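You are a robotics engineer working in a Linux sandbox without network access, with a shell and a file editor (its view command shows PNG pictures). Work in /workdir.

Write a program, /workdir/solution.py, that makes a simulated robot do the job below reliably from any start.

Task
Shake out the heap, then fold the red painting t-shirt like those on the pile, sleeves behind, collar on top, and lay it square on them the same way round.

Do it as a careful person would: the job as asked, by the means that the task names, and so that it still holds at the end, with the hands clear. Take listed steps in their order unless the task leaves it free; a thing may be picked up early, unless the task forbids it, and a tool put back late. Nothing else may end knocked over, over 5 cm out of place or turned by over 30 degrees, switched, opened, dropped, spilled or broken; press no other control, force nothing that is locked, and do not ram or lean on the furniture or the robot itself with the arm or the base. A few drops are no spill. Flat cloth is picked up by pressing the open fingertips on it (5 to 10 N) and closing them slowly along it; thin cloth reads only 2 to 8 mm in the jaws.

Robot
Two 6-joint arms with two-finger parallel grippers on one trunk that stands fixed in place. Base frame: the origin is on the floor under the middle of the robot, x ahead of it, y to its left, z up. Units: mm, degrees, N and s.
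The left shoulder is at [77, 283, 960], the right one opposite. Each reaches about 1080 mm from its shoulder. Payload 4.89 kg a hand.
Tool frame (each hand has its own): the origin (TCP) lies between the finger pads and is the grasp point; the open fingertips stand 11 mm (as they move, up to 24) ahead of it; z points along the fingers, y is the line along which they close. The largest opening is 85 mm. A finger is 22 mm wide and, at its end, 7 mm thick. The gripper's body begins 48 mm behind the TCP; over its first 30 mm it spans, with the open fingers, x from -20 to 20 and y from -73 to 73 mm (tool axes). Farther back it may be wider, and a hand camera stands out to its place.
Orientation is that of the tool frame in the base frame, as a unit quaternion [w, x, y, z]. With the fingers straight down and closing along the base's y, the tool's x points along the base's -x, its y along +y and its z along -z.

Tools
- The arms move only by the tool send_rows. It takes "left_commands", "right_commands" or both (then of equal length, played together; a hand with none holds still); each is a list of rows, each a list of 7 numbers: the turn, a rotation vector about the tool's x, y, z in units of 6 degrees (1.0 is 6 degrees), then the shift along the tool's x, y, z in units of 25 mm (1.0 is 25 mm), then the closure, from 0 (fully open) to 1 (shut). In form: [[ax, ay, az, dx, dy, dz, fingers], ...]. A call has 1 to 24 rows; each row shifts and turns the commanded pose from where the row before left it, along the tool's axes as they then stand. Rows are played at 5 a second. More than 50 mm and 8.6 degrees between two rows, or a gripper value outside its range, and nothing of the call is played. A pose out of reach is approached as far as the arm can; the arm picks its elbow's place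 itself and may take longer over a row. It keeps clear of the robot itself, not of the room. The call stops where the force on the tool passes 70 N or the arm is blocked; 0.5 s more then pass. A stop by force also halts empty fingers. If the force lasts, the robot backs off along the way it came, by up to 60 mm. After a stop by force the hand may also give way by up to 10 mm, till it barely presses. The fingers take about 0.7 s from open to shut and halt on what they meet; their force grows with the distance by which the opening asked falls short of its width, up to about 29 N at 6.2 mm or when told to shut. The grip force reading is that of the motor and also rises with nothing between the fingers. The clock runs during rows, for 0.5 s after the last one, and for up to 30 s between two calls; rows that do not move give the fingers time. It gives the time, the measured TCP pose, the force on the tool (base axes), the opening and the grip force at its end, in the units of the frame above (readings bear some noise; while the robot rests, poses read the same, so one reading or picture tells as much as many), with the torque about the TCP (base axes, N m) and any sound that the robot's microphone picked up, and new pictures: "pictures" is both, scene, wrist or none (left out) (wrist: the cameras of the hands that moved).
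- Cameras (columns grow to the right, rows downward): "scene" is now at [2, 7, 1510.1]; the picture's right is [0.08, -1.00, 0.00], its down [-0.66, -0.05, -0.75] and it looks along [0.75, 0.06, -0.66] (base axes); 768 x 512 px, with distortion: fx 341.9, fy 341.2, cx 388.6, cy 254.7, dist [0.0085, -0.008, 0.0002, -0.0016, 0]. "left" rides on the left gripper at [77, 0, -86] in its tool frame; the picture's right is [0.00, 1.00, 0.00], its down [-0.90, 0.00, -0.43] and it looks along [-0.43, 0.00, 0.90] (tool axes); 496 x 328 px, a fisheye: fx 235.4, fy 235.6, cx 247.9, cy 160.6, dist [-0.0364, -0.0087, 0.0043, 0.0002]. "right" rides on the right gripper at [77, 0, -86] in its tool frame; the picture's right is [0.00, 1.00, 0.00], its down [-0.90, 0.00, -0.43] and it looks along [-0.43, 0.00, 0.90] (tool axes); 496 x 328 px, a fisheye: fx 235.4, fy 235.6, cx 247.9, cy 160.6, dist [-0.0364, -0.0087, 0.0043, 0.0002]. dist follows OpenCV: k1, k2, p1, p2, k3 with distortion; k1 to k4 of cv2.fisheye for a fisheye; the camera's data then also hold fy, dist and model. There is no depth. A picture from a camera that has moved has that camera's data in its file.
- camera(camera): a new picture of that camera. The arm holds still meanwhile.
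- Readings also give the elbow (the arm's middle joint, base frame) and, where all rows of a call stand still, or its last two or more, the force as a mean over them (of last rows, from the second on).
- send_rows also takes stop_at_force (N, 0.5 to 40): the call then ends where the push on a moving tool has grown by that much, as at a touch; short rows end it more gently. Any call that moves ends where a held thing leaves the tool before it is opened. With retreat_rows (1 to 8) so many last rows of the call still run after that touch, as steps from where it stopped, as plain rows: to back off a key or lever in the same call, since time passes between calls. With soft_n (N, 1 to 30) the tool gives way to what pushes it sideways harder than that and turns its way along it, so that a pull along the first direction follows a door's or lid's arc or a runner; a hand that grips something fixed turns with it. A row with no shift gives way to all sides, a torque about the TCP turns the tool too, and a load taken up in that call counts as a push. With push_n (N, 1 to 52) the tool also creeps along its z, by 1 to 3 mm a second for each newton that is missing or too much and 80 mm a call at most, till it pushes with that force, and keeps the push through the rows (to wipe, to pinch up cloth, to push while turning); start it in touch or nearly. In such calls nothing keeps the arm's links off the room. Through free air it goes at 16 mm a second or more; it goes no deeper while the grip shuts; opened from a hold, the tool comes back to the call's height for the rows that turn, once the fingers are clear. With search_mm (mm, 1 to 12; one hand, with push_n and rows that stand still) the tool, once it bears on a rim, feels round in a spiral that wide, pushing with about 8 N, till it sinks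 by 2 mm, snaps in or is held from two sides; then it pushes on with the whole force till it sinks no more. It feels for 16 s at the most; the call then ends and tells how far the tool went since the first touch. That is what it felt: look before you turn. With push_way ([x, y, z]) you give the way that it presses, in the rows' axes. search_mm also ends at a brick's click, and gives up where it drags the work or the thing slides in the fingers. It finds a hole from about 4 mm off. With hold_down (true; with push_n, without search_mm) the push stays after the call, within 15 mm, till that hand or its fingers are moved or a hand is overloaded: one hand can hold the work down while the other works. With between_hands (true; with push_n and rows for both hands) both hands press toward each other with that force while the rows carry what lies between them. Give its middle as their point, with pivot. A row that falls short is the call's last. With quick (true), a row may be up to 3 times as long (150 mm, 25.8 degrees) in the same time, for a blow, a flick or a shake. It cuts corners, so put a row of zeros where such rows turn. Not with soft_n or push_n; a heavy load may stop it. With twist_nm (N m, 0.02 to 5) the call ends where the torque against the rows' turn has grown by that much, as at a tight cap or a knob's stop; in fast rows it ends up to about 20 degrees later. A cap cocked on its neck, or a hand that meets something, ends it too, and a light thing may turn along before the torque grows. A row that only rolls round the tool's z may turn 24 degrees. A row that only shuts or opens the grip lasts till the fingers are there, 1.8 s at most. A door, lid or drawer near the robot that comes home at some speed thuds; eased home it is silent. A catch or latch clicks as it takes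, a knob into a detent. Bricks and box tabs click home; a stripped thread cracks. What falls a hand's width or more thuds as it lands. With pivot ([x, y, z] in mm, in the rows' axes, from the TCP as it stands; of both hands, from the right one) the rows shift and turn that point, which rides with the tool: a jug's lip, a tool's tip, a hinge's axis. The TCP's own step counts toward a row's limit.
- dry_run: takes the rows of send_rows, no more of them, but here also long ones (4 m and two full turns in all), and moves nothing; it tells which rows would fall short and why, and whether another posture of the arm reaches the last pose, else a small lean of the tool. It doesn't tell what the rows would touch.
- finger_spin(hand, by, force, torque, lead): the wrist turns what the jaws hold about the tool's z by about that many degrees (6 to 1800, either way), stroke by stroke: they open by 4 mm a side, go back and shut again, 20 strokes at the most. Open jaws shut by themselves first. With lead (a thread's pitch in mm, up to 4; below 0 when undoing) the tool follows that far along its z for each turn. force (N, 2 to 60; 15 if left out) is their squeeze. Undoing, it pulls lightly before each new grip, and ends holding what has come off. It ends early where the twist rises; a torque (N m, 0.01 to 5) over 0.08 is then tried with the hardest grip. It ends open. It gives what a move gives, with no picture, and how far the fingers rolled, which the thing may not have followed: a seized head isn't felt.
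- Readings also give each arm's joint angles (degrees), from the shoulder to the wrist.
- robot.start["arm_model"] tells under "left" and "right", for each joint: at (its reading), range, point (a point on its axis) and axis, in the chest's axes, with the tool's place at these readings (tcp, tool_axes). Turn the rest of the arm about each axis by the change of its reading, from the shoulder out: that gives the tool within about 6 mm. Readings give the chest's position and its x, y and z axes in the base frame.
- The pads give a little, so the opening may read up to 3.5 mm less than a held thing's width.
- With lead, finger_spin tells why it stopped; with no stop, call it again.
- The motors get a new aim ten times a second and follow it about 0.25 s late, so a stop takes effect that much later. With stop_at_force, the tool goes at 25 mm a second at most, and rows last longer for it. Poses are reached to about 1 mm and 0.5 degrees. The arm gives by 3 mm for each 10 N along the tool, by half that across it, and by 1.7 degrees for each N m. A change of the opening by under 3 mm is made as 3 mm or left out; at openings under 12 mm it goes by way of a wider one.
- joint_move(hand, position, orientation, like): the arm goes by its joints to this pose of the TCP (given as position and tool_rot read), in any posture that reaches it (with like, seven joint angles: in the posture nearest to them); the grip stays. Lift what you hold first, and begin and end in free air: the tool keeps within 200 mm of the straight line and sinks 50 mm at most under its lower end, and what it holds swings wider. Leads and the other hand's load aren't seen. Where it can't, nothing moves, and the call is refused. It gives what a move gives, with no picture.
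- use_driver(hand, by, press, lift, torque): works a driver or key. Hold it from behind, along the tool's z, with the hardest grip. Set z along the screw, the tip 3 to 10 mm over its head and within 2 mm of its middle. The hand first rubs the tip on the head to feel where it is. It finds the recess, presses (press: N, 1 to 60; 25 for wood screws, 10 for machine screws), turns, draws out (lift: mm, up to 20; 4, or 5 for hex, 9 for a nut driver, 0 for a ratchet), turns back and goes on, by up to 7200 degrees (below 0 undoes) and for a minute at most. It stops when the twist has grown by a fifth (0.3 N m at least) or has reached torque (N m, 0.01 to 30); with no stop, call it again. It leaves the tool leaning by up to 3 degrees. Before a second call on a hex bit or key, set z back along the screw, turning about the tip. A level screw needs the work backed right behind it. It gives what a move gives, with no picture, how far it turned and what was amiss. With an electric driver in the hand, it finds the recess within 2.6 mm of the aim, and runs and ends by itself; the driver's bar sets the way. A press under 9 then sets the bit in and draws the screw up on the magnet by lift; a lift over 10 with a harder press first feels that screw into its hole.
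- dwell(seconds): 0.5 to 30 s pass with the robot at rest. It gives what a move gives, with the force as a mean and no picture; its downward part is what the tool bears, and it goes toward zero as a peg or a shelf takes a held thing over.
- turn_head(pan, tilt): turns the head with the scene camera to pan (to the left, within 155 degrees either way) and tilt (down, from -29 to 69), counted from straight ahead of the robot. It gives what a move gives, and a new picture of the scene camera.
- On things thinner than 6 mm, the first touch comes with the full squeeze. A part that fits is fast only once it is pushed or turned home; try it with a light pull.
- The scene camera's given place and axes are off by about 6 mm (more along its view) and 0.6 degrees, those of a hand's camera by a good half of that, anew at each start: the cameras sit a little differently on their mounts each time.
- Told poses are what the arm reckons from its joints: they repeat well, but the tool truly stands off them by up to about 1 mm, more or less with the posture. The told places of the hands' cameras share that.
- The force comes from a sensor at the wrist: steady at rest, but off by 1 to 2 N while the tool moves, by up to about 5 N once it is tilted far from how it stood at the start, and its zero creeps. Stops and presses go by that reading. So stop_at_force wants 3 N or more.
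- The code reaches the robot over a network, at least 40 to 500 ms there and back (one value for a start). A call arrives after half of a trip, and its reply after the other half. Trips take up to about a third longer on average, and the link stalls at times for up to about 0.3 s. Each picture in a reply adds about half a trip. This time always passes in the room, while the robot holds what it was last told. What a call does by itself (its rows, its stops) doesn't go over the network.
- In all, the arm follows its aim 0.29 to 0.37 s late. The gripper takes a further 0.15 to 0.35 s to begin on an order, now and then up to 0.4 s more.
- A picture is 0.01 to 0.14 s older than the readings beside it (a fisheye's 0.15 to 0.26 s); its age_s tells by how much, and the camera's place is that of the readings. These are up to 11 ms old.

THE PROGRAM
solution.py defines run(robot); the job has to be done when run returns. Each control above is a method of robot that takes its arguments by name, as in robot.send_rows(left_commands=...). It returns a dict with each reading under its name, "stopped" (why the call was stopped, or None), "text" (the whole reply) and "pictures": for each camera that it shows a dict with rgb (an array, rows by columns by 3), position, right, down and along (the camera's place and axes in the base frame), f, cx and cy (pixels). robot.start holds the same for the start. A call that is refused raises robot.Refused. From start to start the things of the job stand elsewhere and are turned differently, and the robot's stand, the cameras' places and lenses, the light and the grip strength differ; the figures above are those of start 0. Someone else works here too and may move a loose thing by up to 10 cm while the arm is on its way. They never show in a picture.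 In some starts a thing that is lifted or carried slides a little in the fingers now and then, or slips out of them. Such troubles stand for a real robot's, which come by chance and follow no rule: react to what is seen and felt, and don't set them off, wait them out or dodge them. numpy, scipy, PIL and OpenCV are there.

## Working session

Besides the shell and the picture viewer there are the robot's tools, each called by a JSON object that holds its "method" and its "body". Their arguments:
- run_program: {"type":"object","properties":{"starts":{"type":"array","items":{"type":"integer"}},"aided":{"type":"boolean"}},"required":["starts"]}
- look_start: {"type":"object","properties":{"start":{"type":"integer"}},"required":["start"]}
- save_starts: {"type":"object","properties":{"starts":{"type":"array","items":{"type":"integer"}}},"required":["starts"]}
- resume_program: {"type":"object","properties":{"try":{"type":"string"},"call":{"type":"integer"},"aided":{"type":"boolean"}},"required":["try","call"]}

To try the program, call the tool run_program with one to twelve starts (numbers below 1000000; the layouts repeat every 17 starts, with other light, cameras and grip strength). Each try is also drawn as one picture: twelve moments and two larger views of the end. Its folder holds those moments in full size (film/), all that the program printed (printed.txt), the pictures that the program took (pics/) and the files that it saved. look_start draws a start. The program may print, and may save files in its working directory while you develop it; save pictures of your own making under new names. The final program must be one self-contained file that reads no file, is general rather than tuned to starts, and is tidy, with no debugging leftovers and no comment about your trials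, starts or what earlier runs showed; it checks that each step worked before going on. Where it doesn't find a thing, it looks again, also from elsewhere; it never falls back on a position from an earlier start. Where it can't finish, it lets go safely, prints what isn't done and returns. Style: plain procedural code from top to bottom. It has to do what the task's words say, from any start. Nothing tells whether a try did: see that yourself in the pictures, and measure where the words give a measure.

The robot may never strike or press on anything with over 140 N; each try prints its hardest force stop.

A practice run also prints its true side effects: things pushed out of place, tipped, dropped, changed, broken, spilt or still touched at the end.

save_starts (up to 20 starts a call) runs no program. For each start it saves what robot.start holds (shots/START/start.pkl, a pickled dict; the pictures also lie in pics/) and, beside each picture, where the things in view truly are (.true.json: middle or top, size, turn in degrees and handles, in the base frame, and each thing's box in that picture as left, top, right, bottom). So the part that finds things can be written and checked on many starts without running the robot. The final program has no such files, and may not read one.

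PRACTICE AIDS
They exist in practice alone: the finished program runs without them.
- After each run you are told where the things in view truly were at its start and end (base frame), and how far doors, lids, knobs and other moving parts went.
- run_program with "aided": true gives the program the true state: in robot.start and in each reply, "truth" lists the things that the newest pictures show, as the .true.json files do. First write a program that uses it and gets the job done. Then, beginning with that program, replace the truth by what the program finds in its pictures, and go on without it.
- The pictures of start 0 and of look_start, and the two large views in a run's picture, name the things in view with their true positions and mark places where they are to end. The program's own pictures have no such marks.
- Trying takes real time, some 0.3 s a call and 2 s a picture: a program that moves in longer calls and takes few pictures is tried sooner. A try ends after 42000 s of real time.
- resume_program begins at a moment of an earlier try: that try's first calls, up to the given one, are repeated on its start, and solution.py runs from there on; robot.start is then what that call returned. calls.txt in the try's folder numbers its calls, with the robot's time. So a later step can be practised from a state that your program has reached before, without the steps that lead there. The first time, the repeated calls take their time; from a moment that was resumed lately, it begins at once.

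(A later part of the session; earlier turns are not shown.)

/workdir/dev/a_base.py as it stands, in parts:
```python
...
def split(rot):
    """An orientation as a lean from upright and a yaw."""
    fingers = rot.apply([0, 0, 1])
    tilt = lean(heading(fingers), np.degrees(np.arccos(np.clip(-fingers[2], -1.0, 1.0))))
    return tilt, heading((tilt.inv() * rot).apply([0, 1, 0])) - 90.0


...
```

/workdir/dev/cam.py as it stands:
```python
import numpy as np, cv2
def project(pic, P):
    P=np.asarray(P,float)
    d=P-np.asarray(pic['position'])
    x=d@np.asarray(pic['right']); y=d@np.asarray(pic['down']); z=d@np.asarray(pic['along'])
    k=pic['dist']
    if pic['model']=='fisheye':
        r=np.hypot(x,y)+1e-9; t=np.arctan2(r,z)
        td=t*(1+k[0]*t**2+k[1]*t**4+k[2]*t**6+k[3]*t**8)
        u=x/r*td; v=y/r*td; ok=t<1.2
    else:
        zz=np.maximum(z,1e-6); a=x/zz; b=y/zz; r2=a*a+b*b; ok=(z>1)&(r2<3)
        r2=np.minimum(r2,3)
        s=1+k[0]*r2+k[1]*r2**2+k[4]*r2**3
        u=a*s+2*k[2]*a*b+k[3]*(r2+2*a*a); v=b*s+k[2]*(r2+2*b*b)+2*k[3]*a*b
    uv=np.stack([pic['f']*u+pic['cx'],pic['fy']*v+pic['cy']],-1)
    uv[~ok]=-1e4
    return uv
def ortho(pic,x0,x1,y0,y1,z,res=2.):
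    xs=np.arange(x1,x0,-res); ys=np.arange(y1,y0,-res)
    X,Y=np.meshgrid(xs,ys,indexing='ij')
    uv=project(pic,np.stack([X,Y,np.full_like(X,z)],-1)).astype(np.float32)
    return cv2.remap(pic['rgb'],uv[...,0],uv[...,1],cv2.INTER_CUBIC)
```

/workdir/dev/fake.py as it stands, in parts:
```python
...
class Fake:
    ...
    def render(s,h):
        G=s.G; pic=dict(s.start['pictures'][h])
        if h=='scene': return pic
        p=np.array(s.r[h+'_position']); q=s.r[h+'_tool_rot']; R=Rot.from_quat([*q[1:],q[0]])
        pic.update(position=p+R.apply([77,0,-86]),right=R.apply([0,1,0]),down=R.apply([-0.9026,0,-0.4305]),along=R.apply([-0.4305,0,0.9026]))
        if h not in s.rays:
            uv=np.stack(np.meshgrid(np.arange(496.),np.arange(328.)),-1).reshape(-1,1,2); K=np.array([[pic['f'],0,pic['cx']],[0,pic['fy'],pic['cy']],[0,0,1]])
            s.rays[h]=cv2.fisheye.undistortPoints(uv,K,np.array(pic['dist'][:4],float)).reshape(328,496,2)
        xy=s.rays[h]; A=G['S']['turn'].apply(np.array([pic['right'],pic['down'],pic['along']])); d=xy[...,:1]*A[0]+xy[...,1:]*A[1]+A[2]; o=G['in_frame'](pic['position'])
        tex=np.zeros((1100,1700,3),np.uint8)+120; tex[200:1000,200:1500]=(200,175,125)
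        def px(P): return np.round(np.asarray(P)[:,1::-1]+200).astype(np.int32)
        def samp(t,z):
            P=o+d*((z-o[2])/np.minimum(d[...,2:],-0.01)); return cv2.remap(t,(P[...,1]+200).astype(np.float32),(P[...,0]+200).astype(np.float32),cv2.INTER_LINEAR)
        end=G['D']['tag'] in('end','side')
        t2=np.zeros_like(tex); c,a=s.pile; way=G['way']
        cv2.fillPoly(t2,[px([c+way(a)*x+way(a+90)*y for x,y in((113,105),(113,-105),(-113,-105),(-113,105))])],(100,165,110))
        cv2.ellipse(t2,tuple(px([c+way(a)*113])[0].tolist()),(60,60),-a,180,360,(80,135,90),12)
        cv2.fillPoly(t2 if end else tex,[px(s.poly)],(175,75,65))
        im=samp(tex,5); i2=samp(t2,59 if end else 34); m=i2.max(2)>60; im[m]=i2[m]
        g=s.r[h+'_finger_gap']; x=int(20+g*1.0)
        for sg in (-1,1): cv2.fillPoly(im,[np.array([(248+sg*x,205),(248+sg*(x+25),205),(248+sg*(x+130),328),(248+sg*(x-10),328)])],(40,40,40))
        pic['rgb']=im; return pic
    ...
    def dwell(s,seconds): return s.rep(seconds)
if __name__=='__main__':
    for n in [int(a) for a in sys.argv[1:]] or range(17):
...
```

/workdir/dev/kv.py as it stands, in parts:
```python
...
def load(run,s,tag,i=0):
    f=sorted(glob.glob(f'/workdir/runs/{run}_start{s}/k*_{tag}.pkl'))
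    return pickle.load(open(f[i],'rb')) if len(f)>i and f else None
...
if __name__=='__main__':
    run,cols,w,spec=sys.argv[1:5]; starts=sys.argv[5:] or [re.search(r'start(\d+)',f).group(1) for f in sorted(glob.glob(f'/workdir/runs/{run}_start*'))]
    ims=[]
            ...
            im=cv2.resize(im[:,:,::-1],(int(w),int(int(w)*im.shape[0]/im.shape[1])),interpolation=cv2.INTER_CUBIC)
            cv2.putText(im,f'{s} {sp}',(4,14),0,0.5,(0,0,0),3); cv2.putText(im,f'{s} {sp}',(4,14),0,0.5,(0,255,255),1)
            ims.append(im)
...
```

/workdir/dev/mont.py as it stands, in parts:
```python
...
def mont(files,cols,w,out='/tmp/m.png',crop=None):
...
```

```bash
cd /workdir/runs; for s in 30 26 23 19 28 17 25 35 38 39 48 24; do echo "== $s"; grep -E "felt|STOP.*70|STOP.*block|guard|REFUSED|FAILED|DEV|^hem|^spots|^shape|^check|Trouble:" 008_start$s/log.txt | cut -c1-220; done
```

```text
== 30
table felt 740.3 gap 0.0 [0.1, 0.0, 0.6]
pile felt 43.7 [-0.3, -0.5, 0.0]
check h0 [ 78. 191.   0.] -99 dist [ 60. 179. 394.   9.]
hem [347. 375.   0.] [308.  23.   0.] 354 1.03
spots 8
spots 0 area 101524.0
shape flat [ 82. 181.] 18.0 len 335 
hem [142. 114.   0.] [217. 452.   0.] 346 0.8
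shape flat [  6. 269.] -2.2 len 317 
<run_path>.Trouble: the left hand holds no cloth
== 26
table felt 740.0 gap 0.0 [0.3, -0.5, 0.6]
pile felt 39.7 [-1.3, -0.4, 4.1]
check h0 [216. 250.   0.] -99 dist [  7. 148. 355.  74.]
hem [391. 281.   0.] [421. 222.   0.] 66 0.29
check s2 [ 94. 476.   0.] 93 dist [454. 286.  63. 409.]
check s3 [423. 224.   0.] -19 dist [388. 221. 358.  12.]
hem [351. 468.   0.] [439. 137.   0.] 342 1.0
spots 7
spots 0 area 129316.0
shape flat [ 94. 291.] -2.2 len 351 
hem [ 98. 112.   0.] [ 97. 444.   0.] 332 1.0
shape flat [ 59. 284.] 1.7 len 444 
shape strip [ 49. 276.] 4.0 len 451 
shape packet [260. 289.] 6.0 len 241 
== 23
table felt 739.8 gap 0.0 [-0.1, 0.1, 1.3]
pile felt 41.8 [0.4, 0.3, 0.7]
check h0 [249. 211.   0.] -76 dist [  6. 148. 351.  84.]
hem [372. 339.   0.] [445. 208.   0.] 150 0.53
check s2 [114. 473.   0.] 99 dist [452. 306.  64. 423.]
check s3 [449. 212.   0.] -18 dist [377. 232. 371.   8.]
hem [363. 485.   0.] [461. 152.   0.] 347 0.99
spots 8
spots 0 area 152100.0
shape flat [114. 270.] -2.2 len 440 
shape strip [ 84. 269.] -0.0 len 458 
shape packet [309. 280.] -7.6 len 229 
== 19
table felt 740.5 gap 0.0 [-0.3, -0.2, 1.4]
pile felt 43.6 [-1.0, -0.5, 0.1]
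check h0 [109. 187.   0.] -100 dist [ 25. 172. 389.  14.]
hem [ 45. 472.   0.] [127.  83.   0.] 397 0.38
check s2 [ 27. 472.   0.] 92 dist [452. 302.  47. 454.]
check s3 [152. 109.   0.] -22 dist [138.  85. 344. 141.]
hem [291. 309.   0.] [360. 108.   0.] 212 0.65
check s2 [ 12. 426.   0.] 107 dist [359. 306.  38. 470.]
check s3 [361. 112.   0.] -34 dist [248. 335. 432.   6.]
hem [303. 467.   0.] [377. 130.   0.] 345 1.02
spots 7
spots 0 area 145664.0
shape flat [ 16. 284.] -0.2 len 370 
hem [ 13. 107.   0.] [ 16. 446.   0.] 338 0.99
shape flat [  6. 283.] 1.2 len 422 
shape strip [ -5. 279.] 0.9 len 440 
<run_path>.Trouble: the left hand holds no cloth
== 28
table felt 739.8 gap 0.0 [-0.4, 0.1, 0.7]
pile felt 42.5 [-0.1, 0.2, 0.1]
check h0 [141. 177.   0.] -97 dist [  2. 167. 396. 121.]
hem [237. 388.   0.] [350. 170.   0.] 245 0.74
check s2 [  0. 490.   0.] 101 dist [486. 343.  39. 469.]
check s3 [353. 174.   0.] -22 dist [368. 166. 435.  10.]
hem [310. 422.   0.] [362.  84.   0.] 341 0.98
spots 7
spots 0 area 140696.0
shape flat [ 25. 270.] -3.2 len 380 
hem [20. 86.  0.] [ 20. 420.   0.] 333 0.96
shape flat [ 15. 259.] 1.2 len 438 
shape strip [-13. 257.] 3.2 len 454 
shape packet [173. 273.] 1.6 len 263 
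== 17
table felt 739.8 gap 0.0 [0.5, -0.4, 1.3]
pile felt 42.7 [0.3, -0.3, -0.1]
check h0 [156. 179.   0.] -87 dist [  2. 188. 386. 100.]
hem [248. 378.   0.] [352. 204.   0.] 202 0.61
check s2 [ 37. 479.   0.] 89 dist [462. 306.  51. 409.]
check s3 [355. 210.   0.] -18 dist [381. 209. 368.  15.]
hem [313. 450.   0.] [388. 115.   0.] 344 0.98
spots 6
spots 0 area 139636.0
shape flat [ 15. 279.] 2.3 len 382 
hem [ 36. 117.   0.] [ 23. 450.   0.] 334 1.0
shape flat [ -4. 281.] -1.1 len 456 
shape strip [-14. 274.] -0.5 len 467 
   guard right [451. 190.  61.] [0. 0. 0.] lean 48
   guard right [475. 183.  96.] [0. 0. 0.] lean 54
   guard right [499. 175. 130.] [0. 0. 0.] lean 60
   guard right [434. 104. 150.] [0. 0. 0.] lean 54
   guard right [368.  33. 170.] [0. 0. 0.] lean 48
shape packet [220. 275.] -0.0 len 230 
== 25
table felt 740.0 gap 0.0 [0.9, -0.2, 1.0]
pile felt 39.1 [1.2, -0.6, 2.8]
check h0 [306. 185.   0.] -91 dist [  7. 158. 388. 129.]
hem [381. 397.   0.] [497. 177.   0.] 248 0.74
check s2 [145. 469.   0.] 104 dist [450. 320.  33. 448.]
check s3 [498. 180.   0.] -26 dist [359. 183. 423.  14.]
hem [421. 467.   0.] [512. 140.   0.] 339 0.99
spots 6
   guard left [455. 429. 490.] [-8.  0.  0.] lean 0
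   guard left [455. 429. 490.] [-8.  0.  0.] lean 0
   guard left [455. 429. 490.] [-8.  0.  0.] lean 0
   guard left [455. 429. 500.] [-16.   0.   0.] lean 0
   guard left [455. 429. 500.] [-16.   0.   0.] lean 0
   guard right [455. 131. 490.] [-8.  0.  0.] lean 0
   guard right [455. 131. 490.] [-8.  0.  0.] lean 0
   guard right [455. 131. 490.] [-8.  0.  0.] lean 0
   guard right [455. 131. 500.] [-16.   0.   0.] lean 0
   guard right [455. 131. 500.] [-16.   0.   0.] lean 0
spots 0 area 129288.0
shape flat [155. 282.] 1.3 len 354 
hem [155. 115.   0.] [154. 440.   0.] 324 0.99
   guard left [455. 422. 490.] [-8.  0.  0.] lean 0
   guard left [455. 422. 490.] [-8.  0.  0.] lean 0
   guard left [455. 422. 490.] [-8.  0.  0.] lean 0
   guard left [455. 422. 500.] [-16.   0.   0.] lean 0
   guard left [455. 422. 500.] [-16.   0.   0.] lean 0
   guard right [455. 138. 490.] [-8.  0.  0.] lean 0
   guard right [455. 138. 490.] [-8.  0.  0.] lean 0
   guard right [455. 138. 490.] [-8.  0.  0.] lean 0
   guard right [455. 138. 500.] [-16.   0.   0.] lean 0
   guard right [455. 138. 500.] [-16.   0.   0.] lean 0
shape flat [124. 282.] 1.0 len 405 
shape strip [117. 271.] 1.6 len 422 
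<run_path>.Trouble: the left hand holds no cloth
== 35
table felt 739.7 gap 0.0 [0.1, 0.1, 1.4]
pile felt 42.0 [0.7, 0.6, -0.1]
check h0 [208. 209.   0.] -86 dist [ 12. 153. 356. 118.]
hem [329. 275.   0.] [386. 181.   0.] 110 0.26
check s2 [ 62. 491.   0.] 93 dist [475. 302.  85. 449.]
check s3 [389. 186.   0.] -26 dist [367. 311. 373.   3.]
#22 diag send1P real 1748 sim 61.1 l:[66, 454, 26] g6.0 f15.2 F[1, 0, 1] r:[364, 194, 29] g4.8 f6.4 F[0, 0, 4] STOP stopped in row 1 (left hand): the force on the tool passed its limit at 70 N (the readings are from afte
hem [314. 483.   0.] [404. 146.   0.] 349 1.0
spots 5
spots 0 area 132828.0
shape flat [ 50. 285.] 0.3 len 374 
hem [ 62. 123.   0.] [ 43. 447.   0.] 324 1.02
shape flat [ 25. 277.] 0.9 len 429 
shape strip [  5. 261.] 2.9 len 451 
shape packet [208. 278.] 1.3 len 241 
== 38
table felt 740.0 gap 0.0 [0.1, 1.7, 1.1]
#7 start send12 real 43 sim 13.8 l:[163, 669, 63] g0.0 f12.7 F[0, 1, 6] r:[238, -350, 272] g85.1 f0.0 F[0, 0, 0] STOP stopped in row 12 (left hand): the force on the tool passed its limit at 70 N (the readings are from a
pile felt 39.0 [-0.1, 1.2, 6.1]
check h0 [240. 204.   0.] -101 dist [ 10. 168. 366. 132.]
hem [413. 298.   0.] [456. 187.   0.] 119 0.48
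check s2 [100. 476.   0.] 100 dist [442. 269.  65. 449.]
check s3 [458. 190.   0.] -29 dist [389. 331. 406.  14.]
hem [354. 478.   0.] [461. 181.   0.] 315 0.98
spots 6
spots 0 area 120504.0
shape flat [109. 283.] -3.8 len 358 
hem [111. 125.   0.] [112. 440.   0.] 315 0.99
shape flat [101. 277.] -4.6 len 431 
shape strip [ 85. 289.] -6.2 len 455 
shape packet [212. 260.] -0.6 len 321 
== 39
table felt 739.5 gap 0.0 [0.1, 0.2, 1.3]
pile felt 38.3 [-1.5, -1.9, 3.9]
check h0 [188. 199.   0.] -88 dist [  9. 150. 371.  54.]
hem [272. 423.   0.] [404. 204.   0.] 256 0.77
check s2 [ 73. 496.   0.] 97 dist [478. 324.  62. 437.]
check s3 [408. 208.   0.] -21 dist [388. 221. 387.   7.]
hem [423. 401.   0.] [364.  81.   0.] 325 0.89
spots 7
spots 0 area 137700.0
shape flat [ 52. 254.] -0.3 len 430 
shape strip [ 25. 260.] -0.7 len 439 
shape packet [242. 247.] 3.0 len 217 
== 48
table felt 739.8 gap 0.0 [0.8, 0.0, 1.0]
pile felt 37.5 [-2.1, -3.0, 4.6]
check h0 [137. 195.   0.] -105 dist [ 83. 182. 389.   4.]
hem [367. 470.   0.] [444. 141.   0.] 339 1.02
spots 8
spots 0 area 131496.0
shape flat [ 91. 286.] -0.5 len 356 
hem [ 99. 111.   0.] [ 96. 448.   0.] 336 1.02
shape flat [ 74. 285.] 0.7 len 438 
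shape strip [ 50. 271.] 4.6 len 470 
shape packet [292. 284.] 5.0 len 237 
== 24
table felt 739.7 gap 0.0 [-0.3, -0.3, 0.8]
pile felt 42.0 [0.4, -0.1, 0.0]
check h0 [116. 198.   0.] -86 dist [ 15. 164. 380.  12.]
hem [ 56. 477.   0.] [146. 103.   0.] 385 0.49
check s2 [ 43. 479.   0.] 85 dist [456. 304.  42. 457.]
check s3 [156. 114.   0.] -23 dist [142.  84. 345. 145.]
hem [272. 343.   0.] [375. 118.   0.] 248 0.72
check s2 [  9. 414.   0.] 112 dist [355. 302.  41. 468.]
check s3 [377. 120.   0.] -32 dist [268. 314. 431.   7.]
hem [292. 480.   0.] [380. 144.   0.] 347 1.0
spots 6
spots 0 area 132876.0
shape flat [ 22. 294.] -3.3 len 355 
hem [ 18. 116.   0.] [ 27. 447.   0.] 331 0.99
shape flat [  4. 286.] 0.0 len 444 
shape strip [-15. 287.] 1.1 len 466 
shape packet [230. 297.] 0.0 len 246 
```

```bash
cd /workdir/dev; cat > ov.py <<'EOF'
# usage: ov.py run cols width level spec starts...   spec: comma list of tag.i[:cam] or call numbers ; ortho top views in table frame
import sys,glob,pickle,cv2,numpy as np,re,mont
from cam import project
def files(run,s): return sorted(glob.glob(f'/workdir/runs/{run}_start{s}/k*.pkl'))
def top(r,level,cam=None,box=(-60,600,-20,600),res=1.5,centre=None):
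    a,o,w=r['frame']; c,s_=np.cos(np.radians(a)),np.sin(np.radians(a))
    xs=np.arange(box[1],box[0],-res); ys=np.arange(box[3],box[2],-res); X,Y=np.meshgrid(xs,ys,indexing='ij')
    P=np.stack([o[0]+c*X-s_*Y,o[1]+s_*X+c*Y,np.full_like(X,738.+level)],-1)
    best=None
    for h,pic in r['pictures'].items():
        if (cam and h!=cam) or (not cam and h=='scene'): continue
        uv=project(pic,P).astype(np.float32); im=cv2.remap(pic['rgb'],uv[...,0],uv[...,1],cv2.INTER_CUBIC)
        d=np.linalg.norm(P-pic['position'],axis=-1)+1e4*((uv[...,1]>215)&(h!='scene')|(uv[...,1]<0)|(uv[...,0]<0))
        if best is None: best,bd=im,d
        else: m=d<bd; best[m]=im[m]; bd=np.minimum(bd,d)
    return best
def pick(run,s,sp):
    fs=files(run,s)
    if sp.isdigit(): f=[x for x in fs if int(x.split('/k')[-1][:3])==int(sp)]; return f[0] if f else None
    t,i=(sp.split('.')+['0'])[:2]; f=[x for x in fs if x.endswith(f'_{t}.pkl')]
    try: return f[int(i)]
    except IndexError: return None
def label(im,t):
    cv2.putText(im,t,(4,14),0,0.5,(0,0,0),3); cv2.putText(im,t,(4,14),0,0.5,(0,255,255),1); return im
if __name__=='__main__':
    a=sys.argv[1:]; box=(-60,620,-40,600)
    if a[0].startswith('b='): box=[int(v) for v in a.pop(0)[2:].split(',')]
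    run,cols,w,level,spec=a[:5]; starts=a[5:] or [re.search(r'start(\d+)',f).group(1) for f in sorted(glob.glob(f'/workdir/runs/{run}_start*'))]
    ims=[]
    for s in starts:
        for sp in spec.split(','):
            t=sp.split(':'); f=pick(run,s,t[0])
            im=top(pickle.load(open(f,'rb')),float(level),t[1] if len(t)>1 else None,box) if f else None
            if im is None: im=np.zeros((box[1]-box[0],box[3]-box[2],3),np.uint8)
            im=cv2.resize(im[:,:,::-1],(int(w),int(int(w)*im.shape[0]/im.shape[1])),interpolation=cv2.INTER_AREA)
            ims.append(label(im,f'{s} {sp}'))
    mont.mont(ims,int(cols),int(w))
EOF
python3 ov.py 008 4 380 6 flat.-1 17 19 23 24 25 26 28 30 35 38 39 48
```

```text
(no output)
```

View /tmp/m.png

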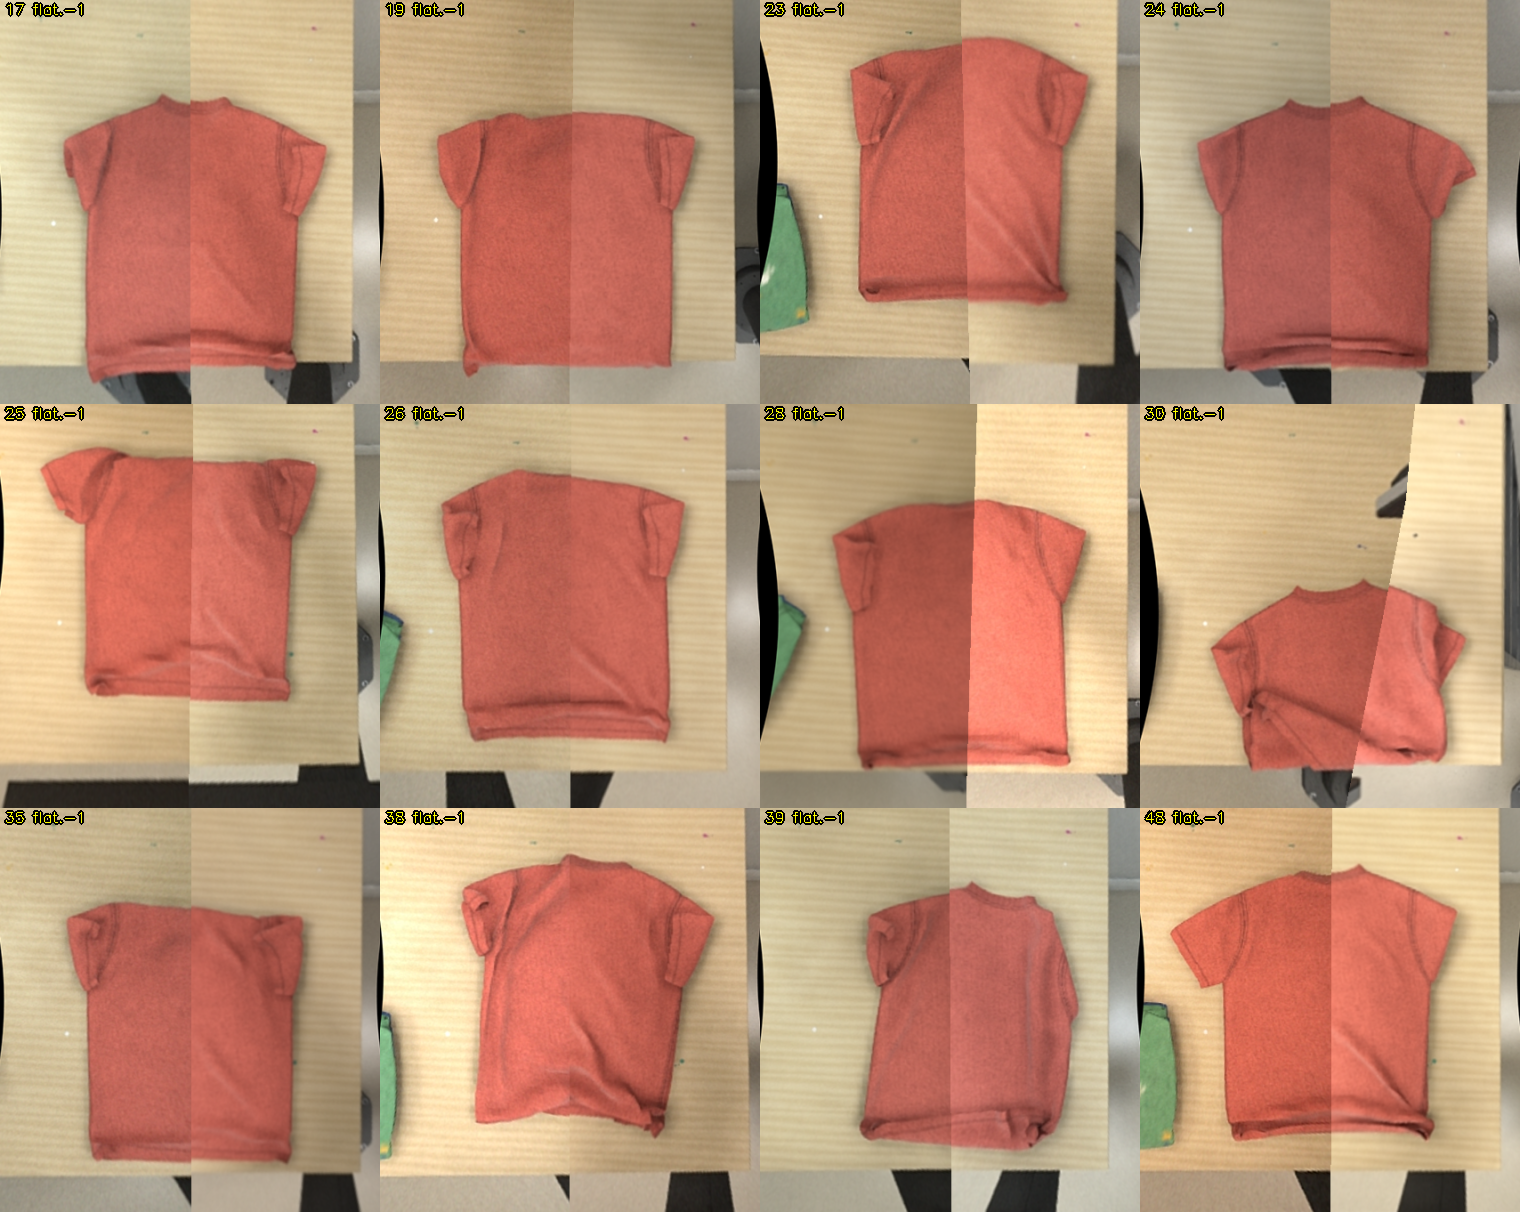

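```bash
cd /workdir/dev; python3 ov.py 008 6 260 6 diag.0,sleeves.0,flat.0 17 19 23 24 25 26 28 30 35 38 39 48; cp /tmp/m.png /tmp/m1.png; python3 ov.py 008 6 260 8 sideR.1,sideR.3,sideL.1,sideL.3,half.0,sideL.4 17 19 24 25 26 28; cp /tmp/m.png /tmp/m2.png
```

```text
(no output)
```

View /tmp/m1.png

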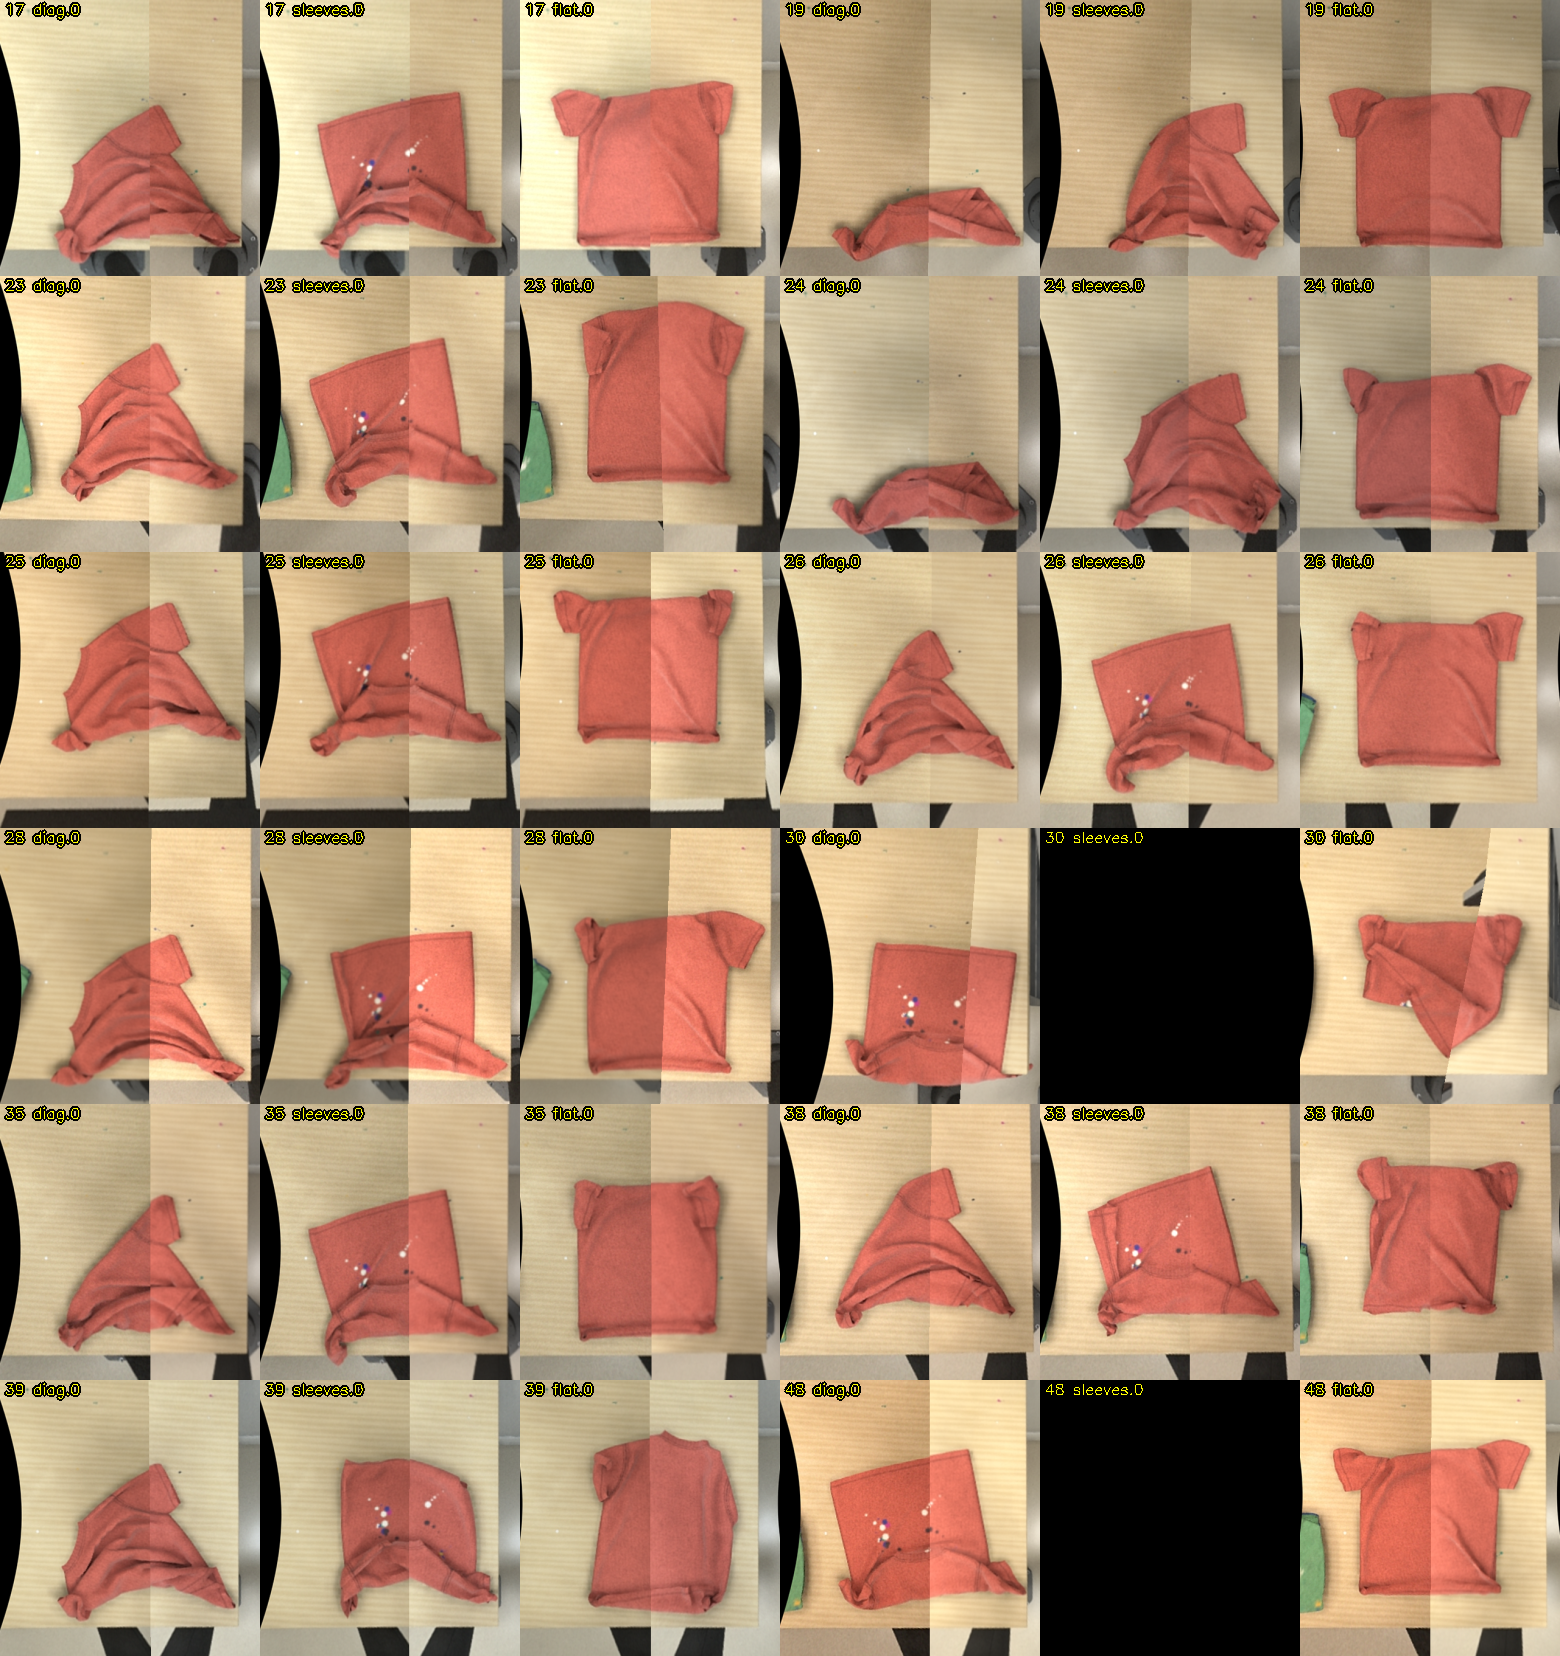

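View /tmp/m2.png

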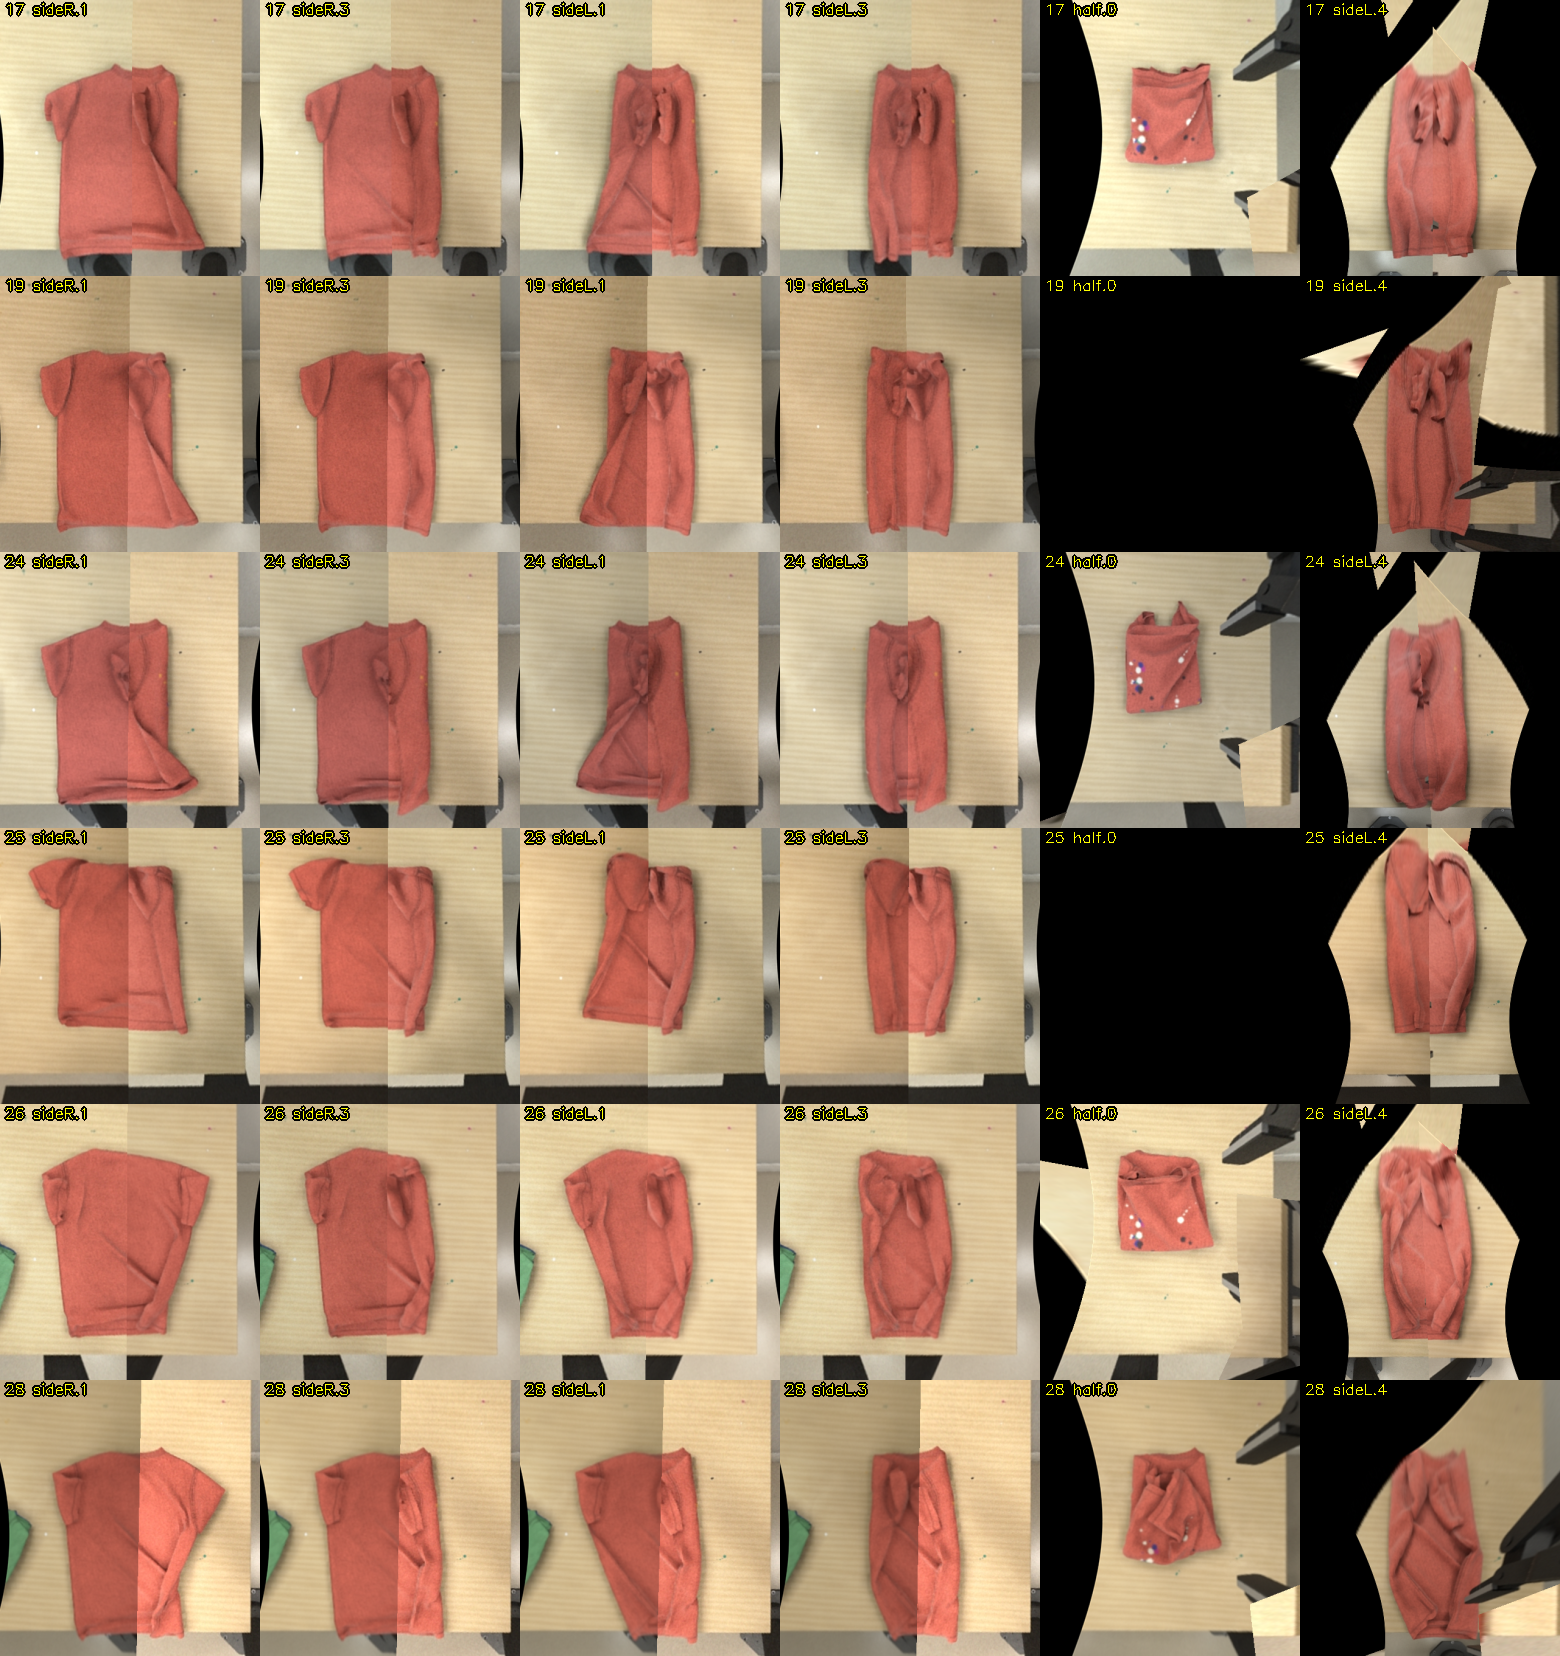

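```bash
cd /workdir/dev; python3 ov.py 008 5 300 8 sideR.1,sideR.3,sideL.1,sideL.3,half.0 23 39 35 38 48; cp /tmp/m.png /tmp/m1.png; python3 kv.py 008 4 400 half.1:left,carry:right,laid:right,end:left:c 17 23 24 26 35 39 48; cp /tmp/m.png /tmp/m2.png
```

```text
(no output)
```

View /tmp/m1.png

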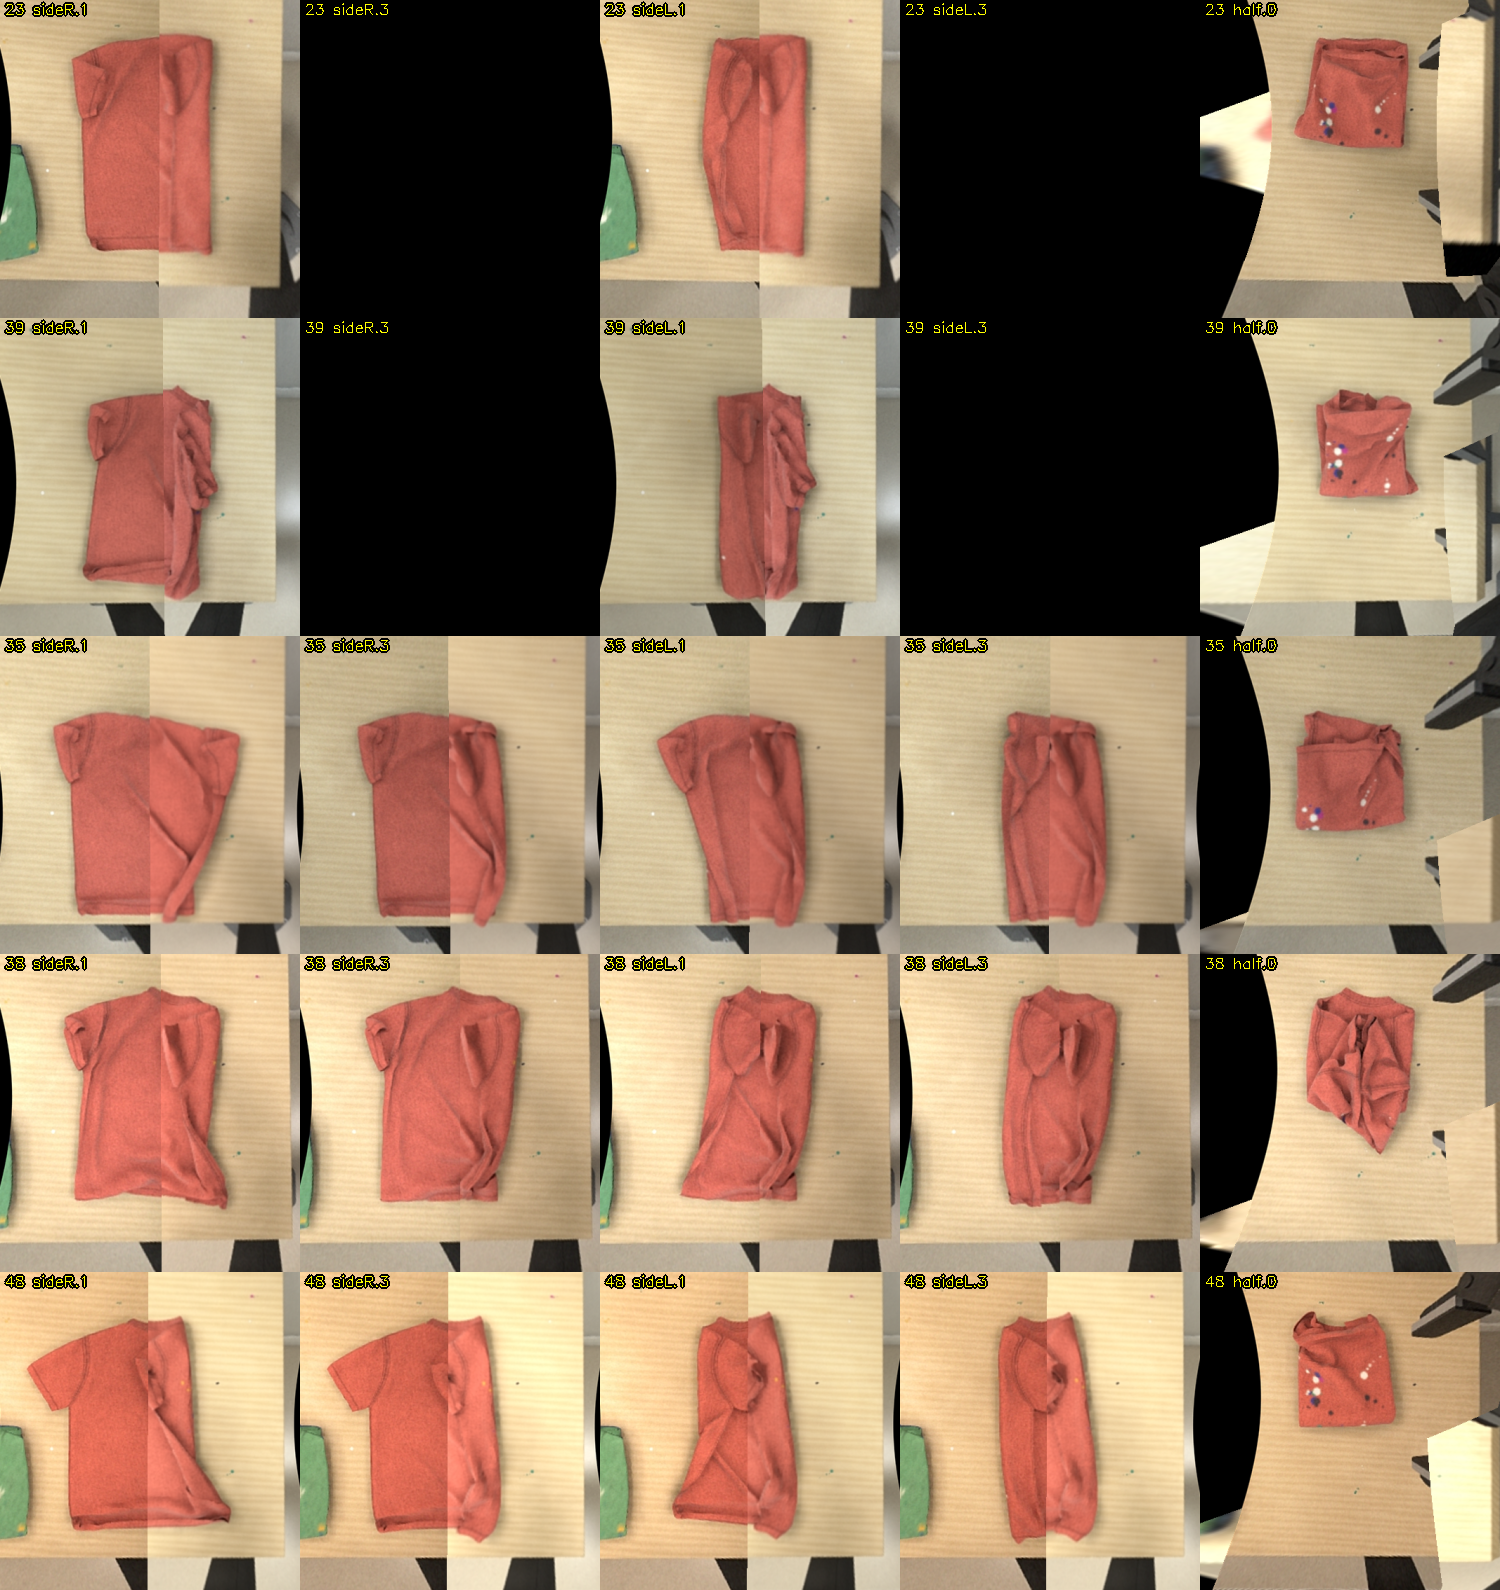

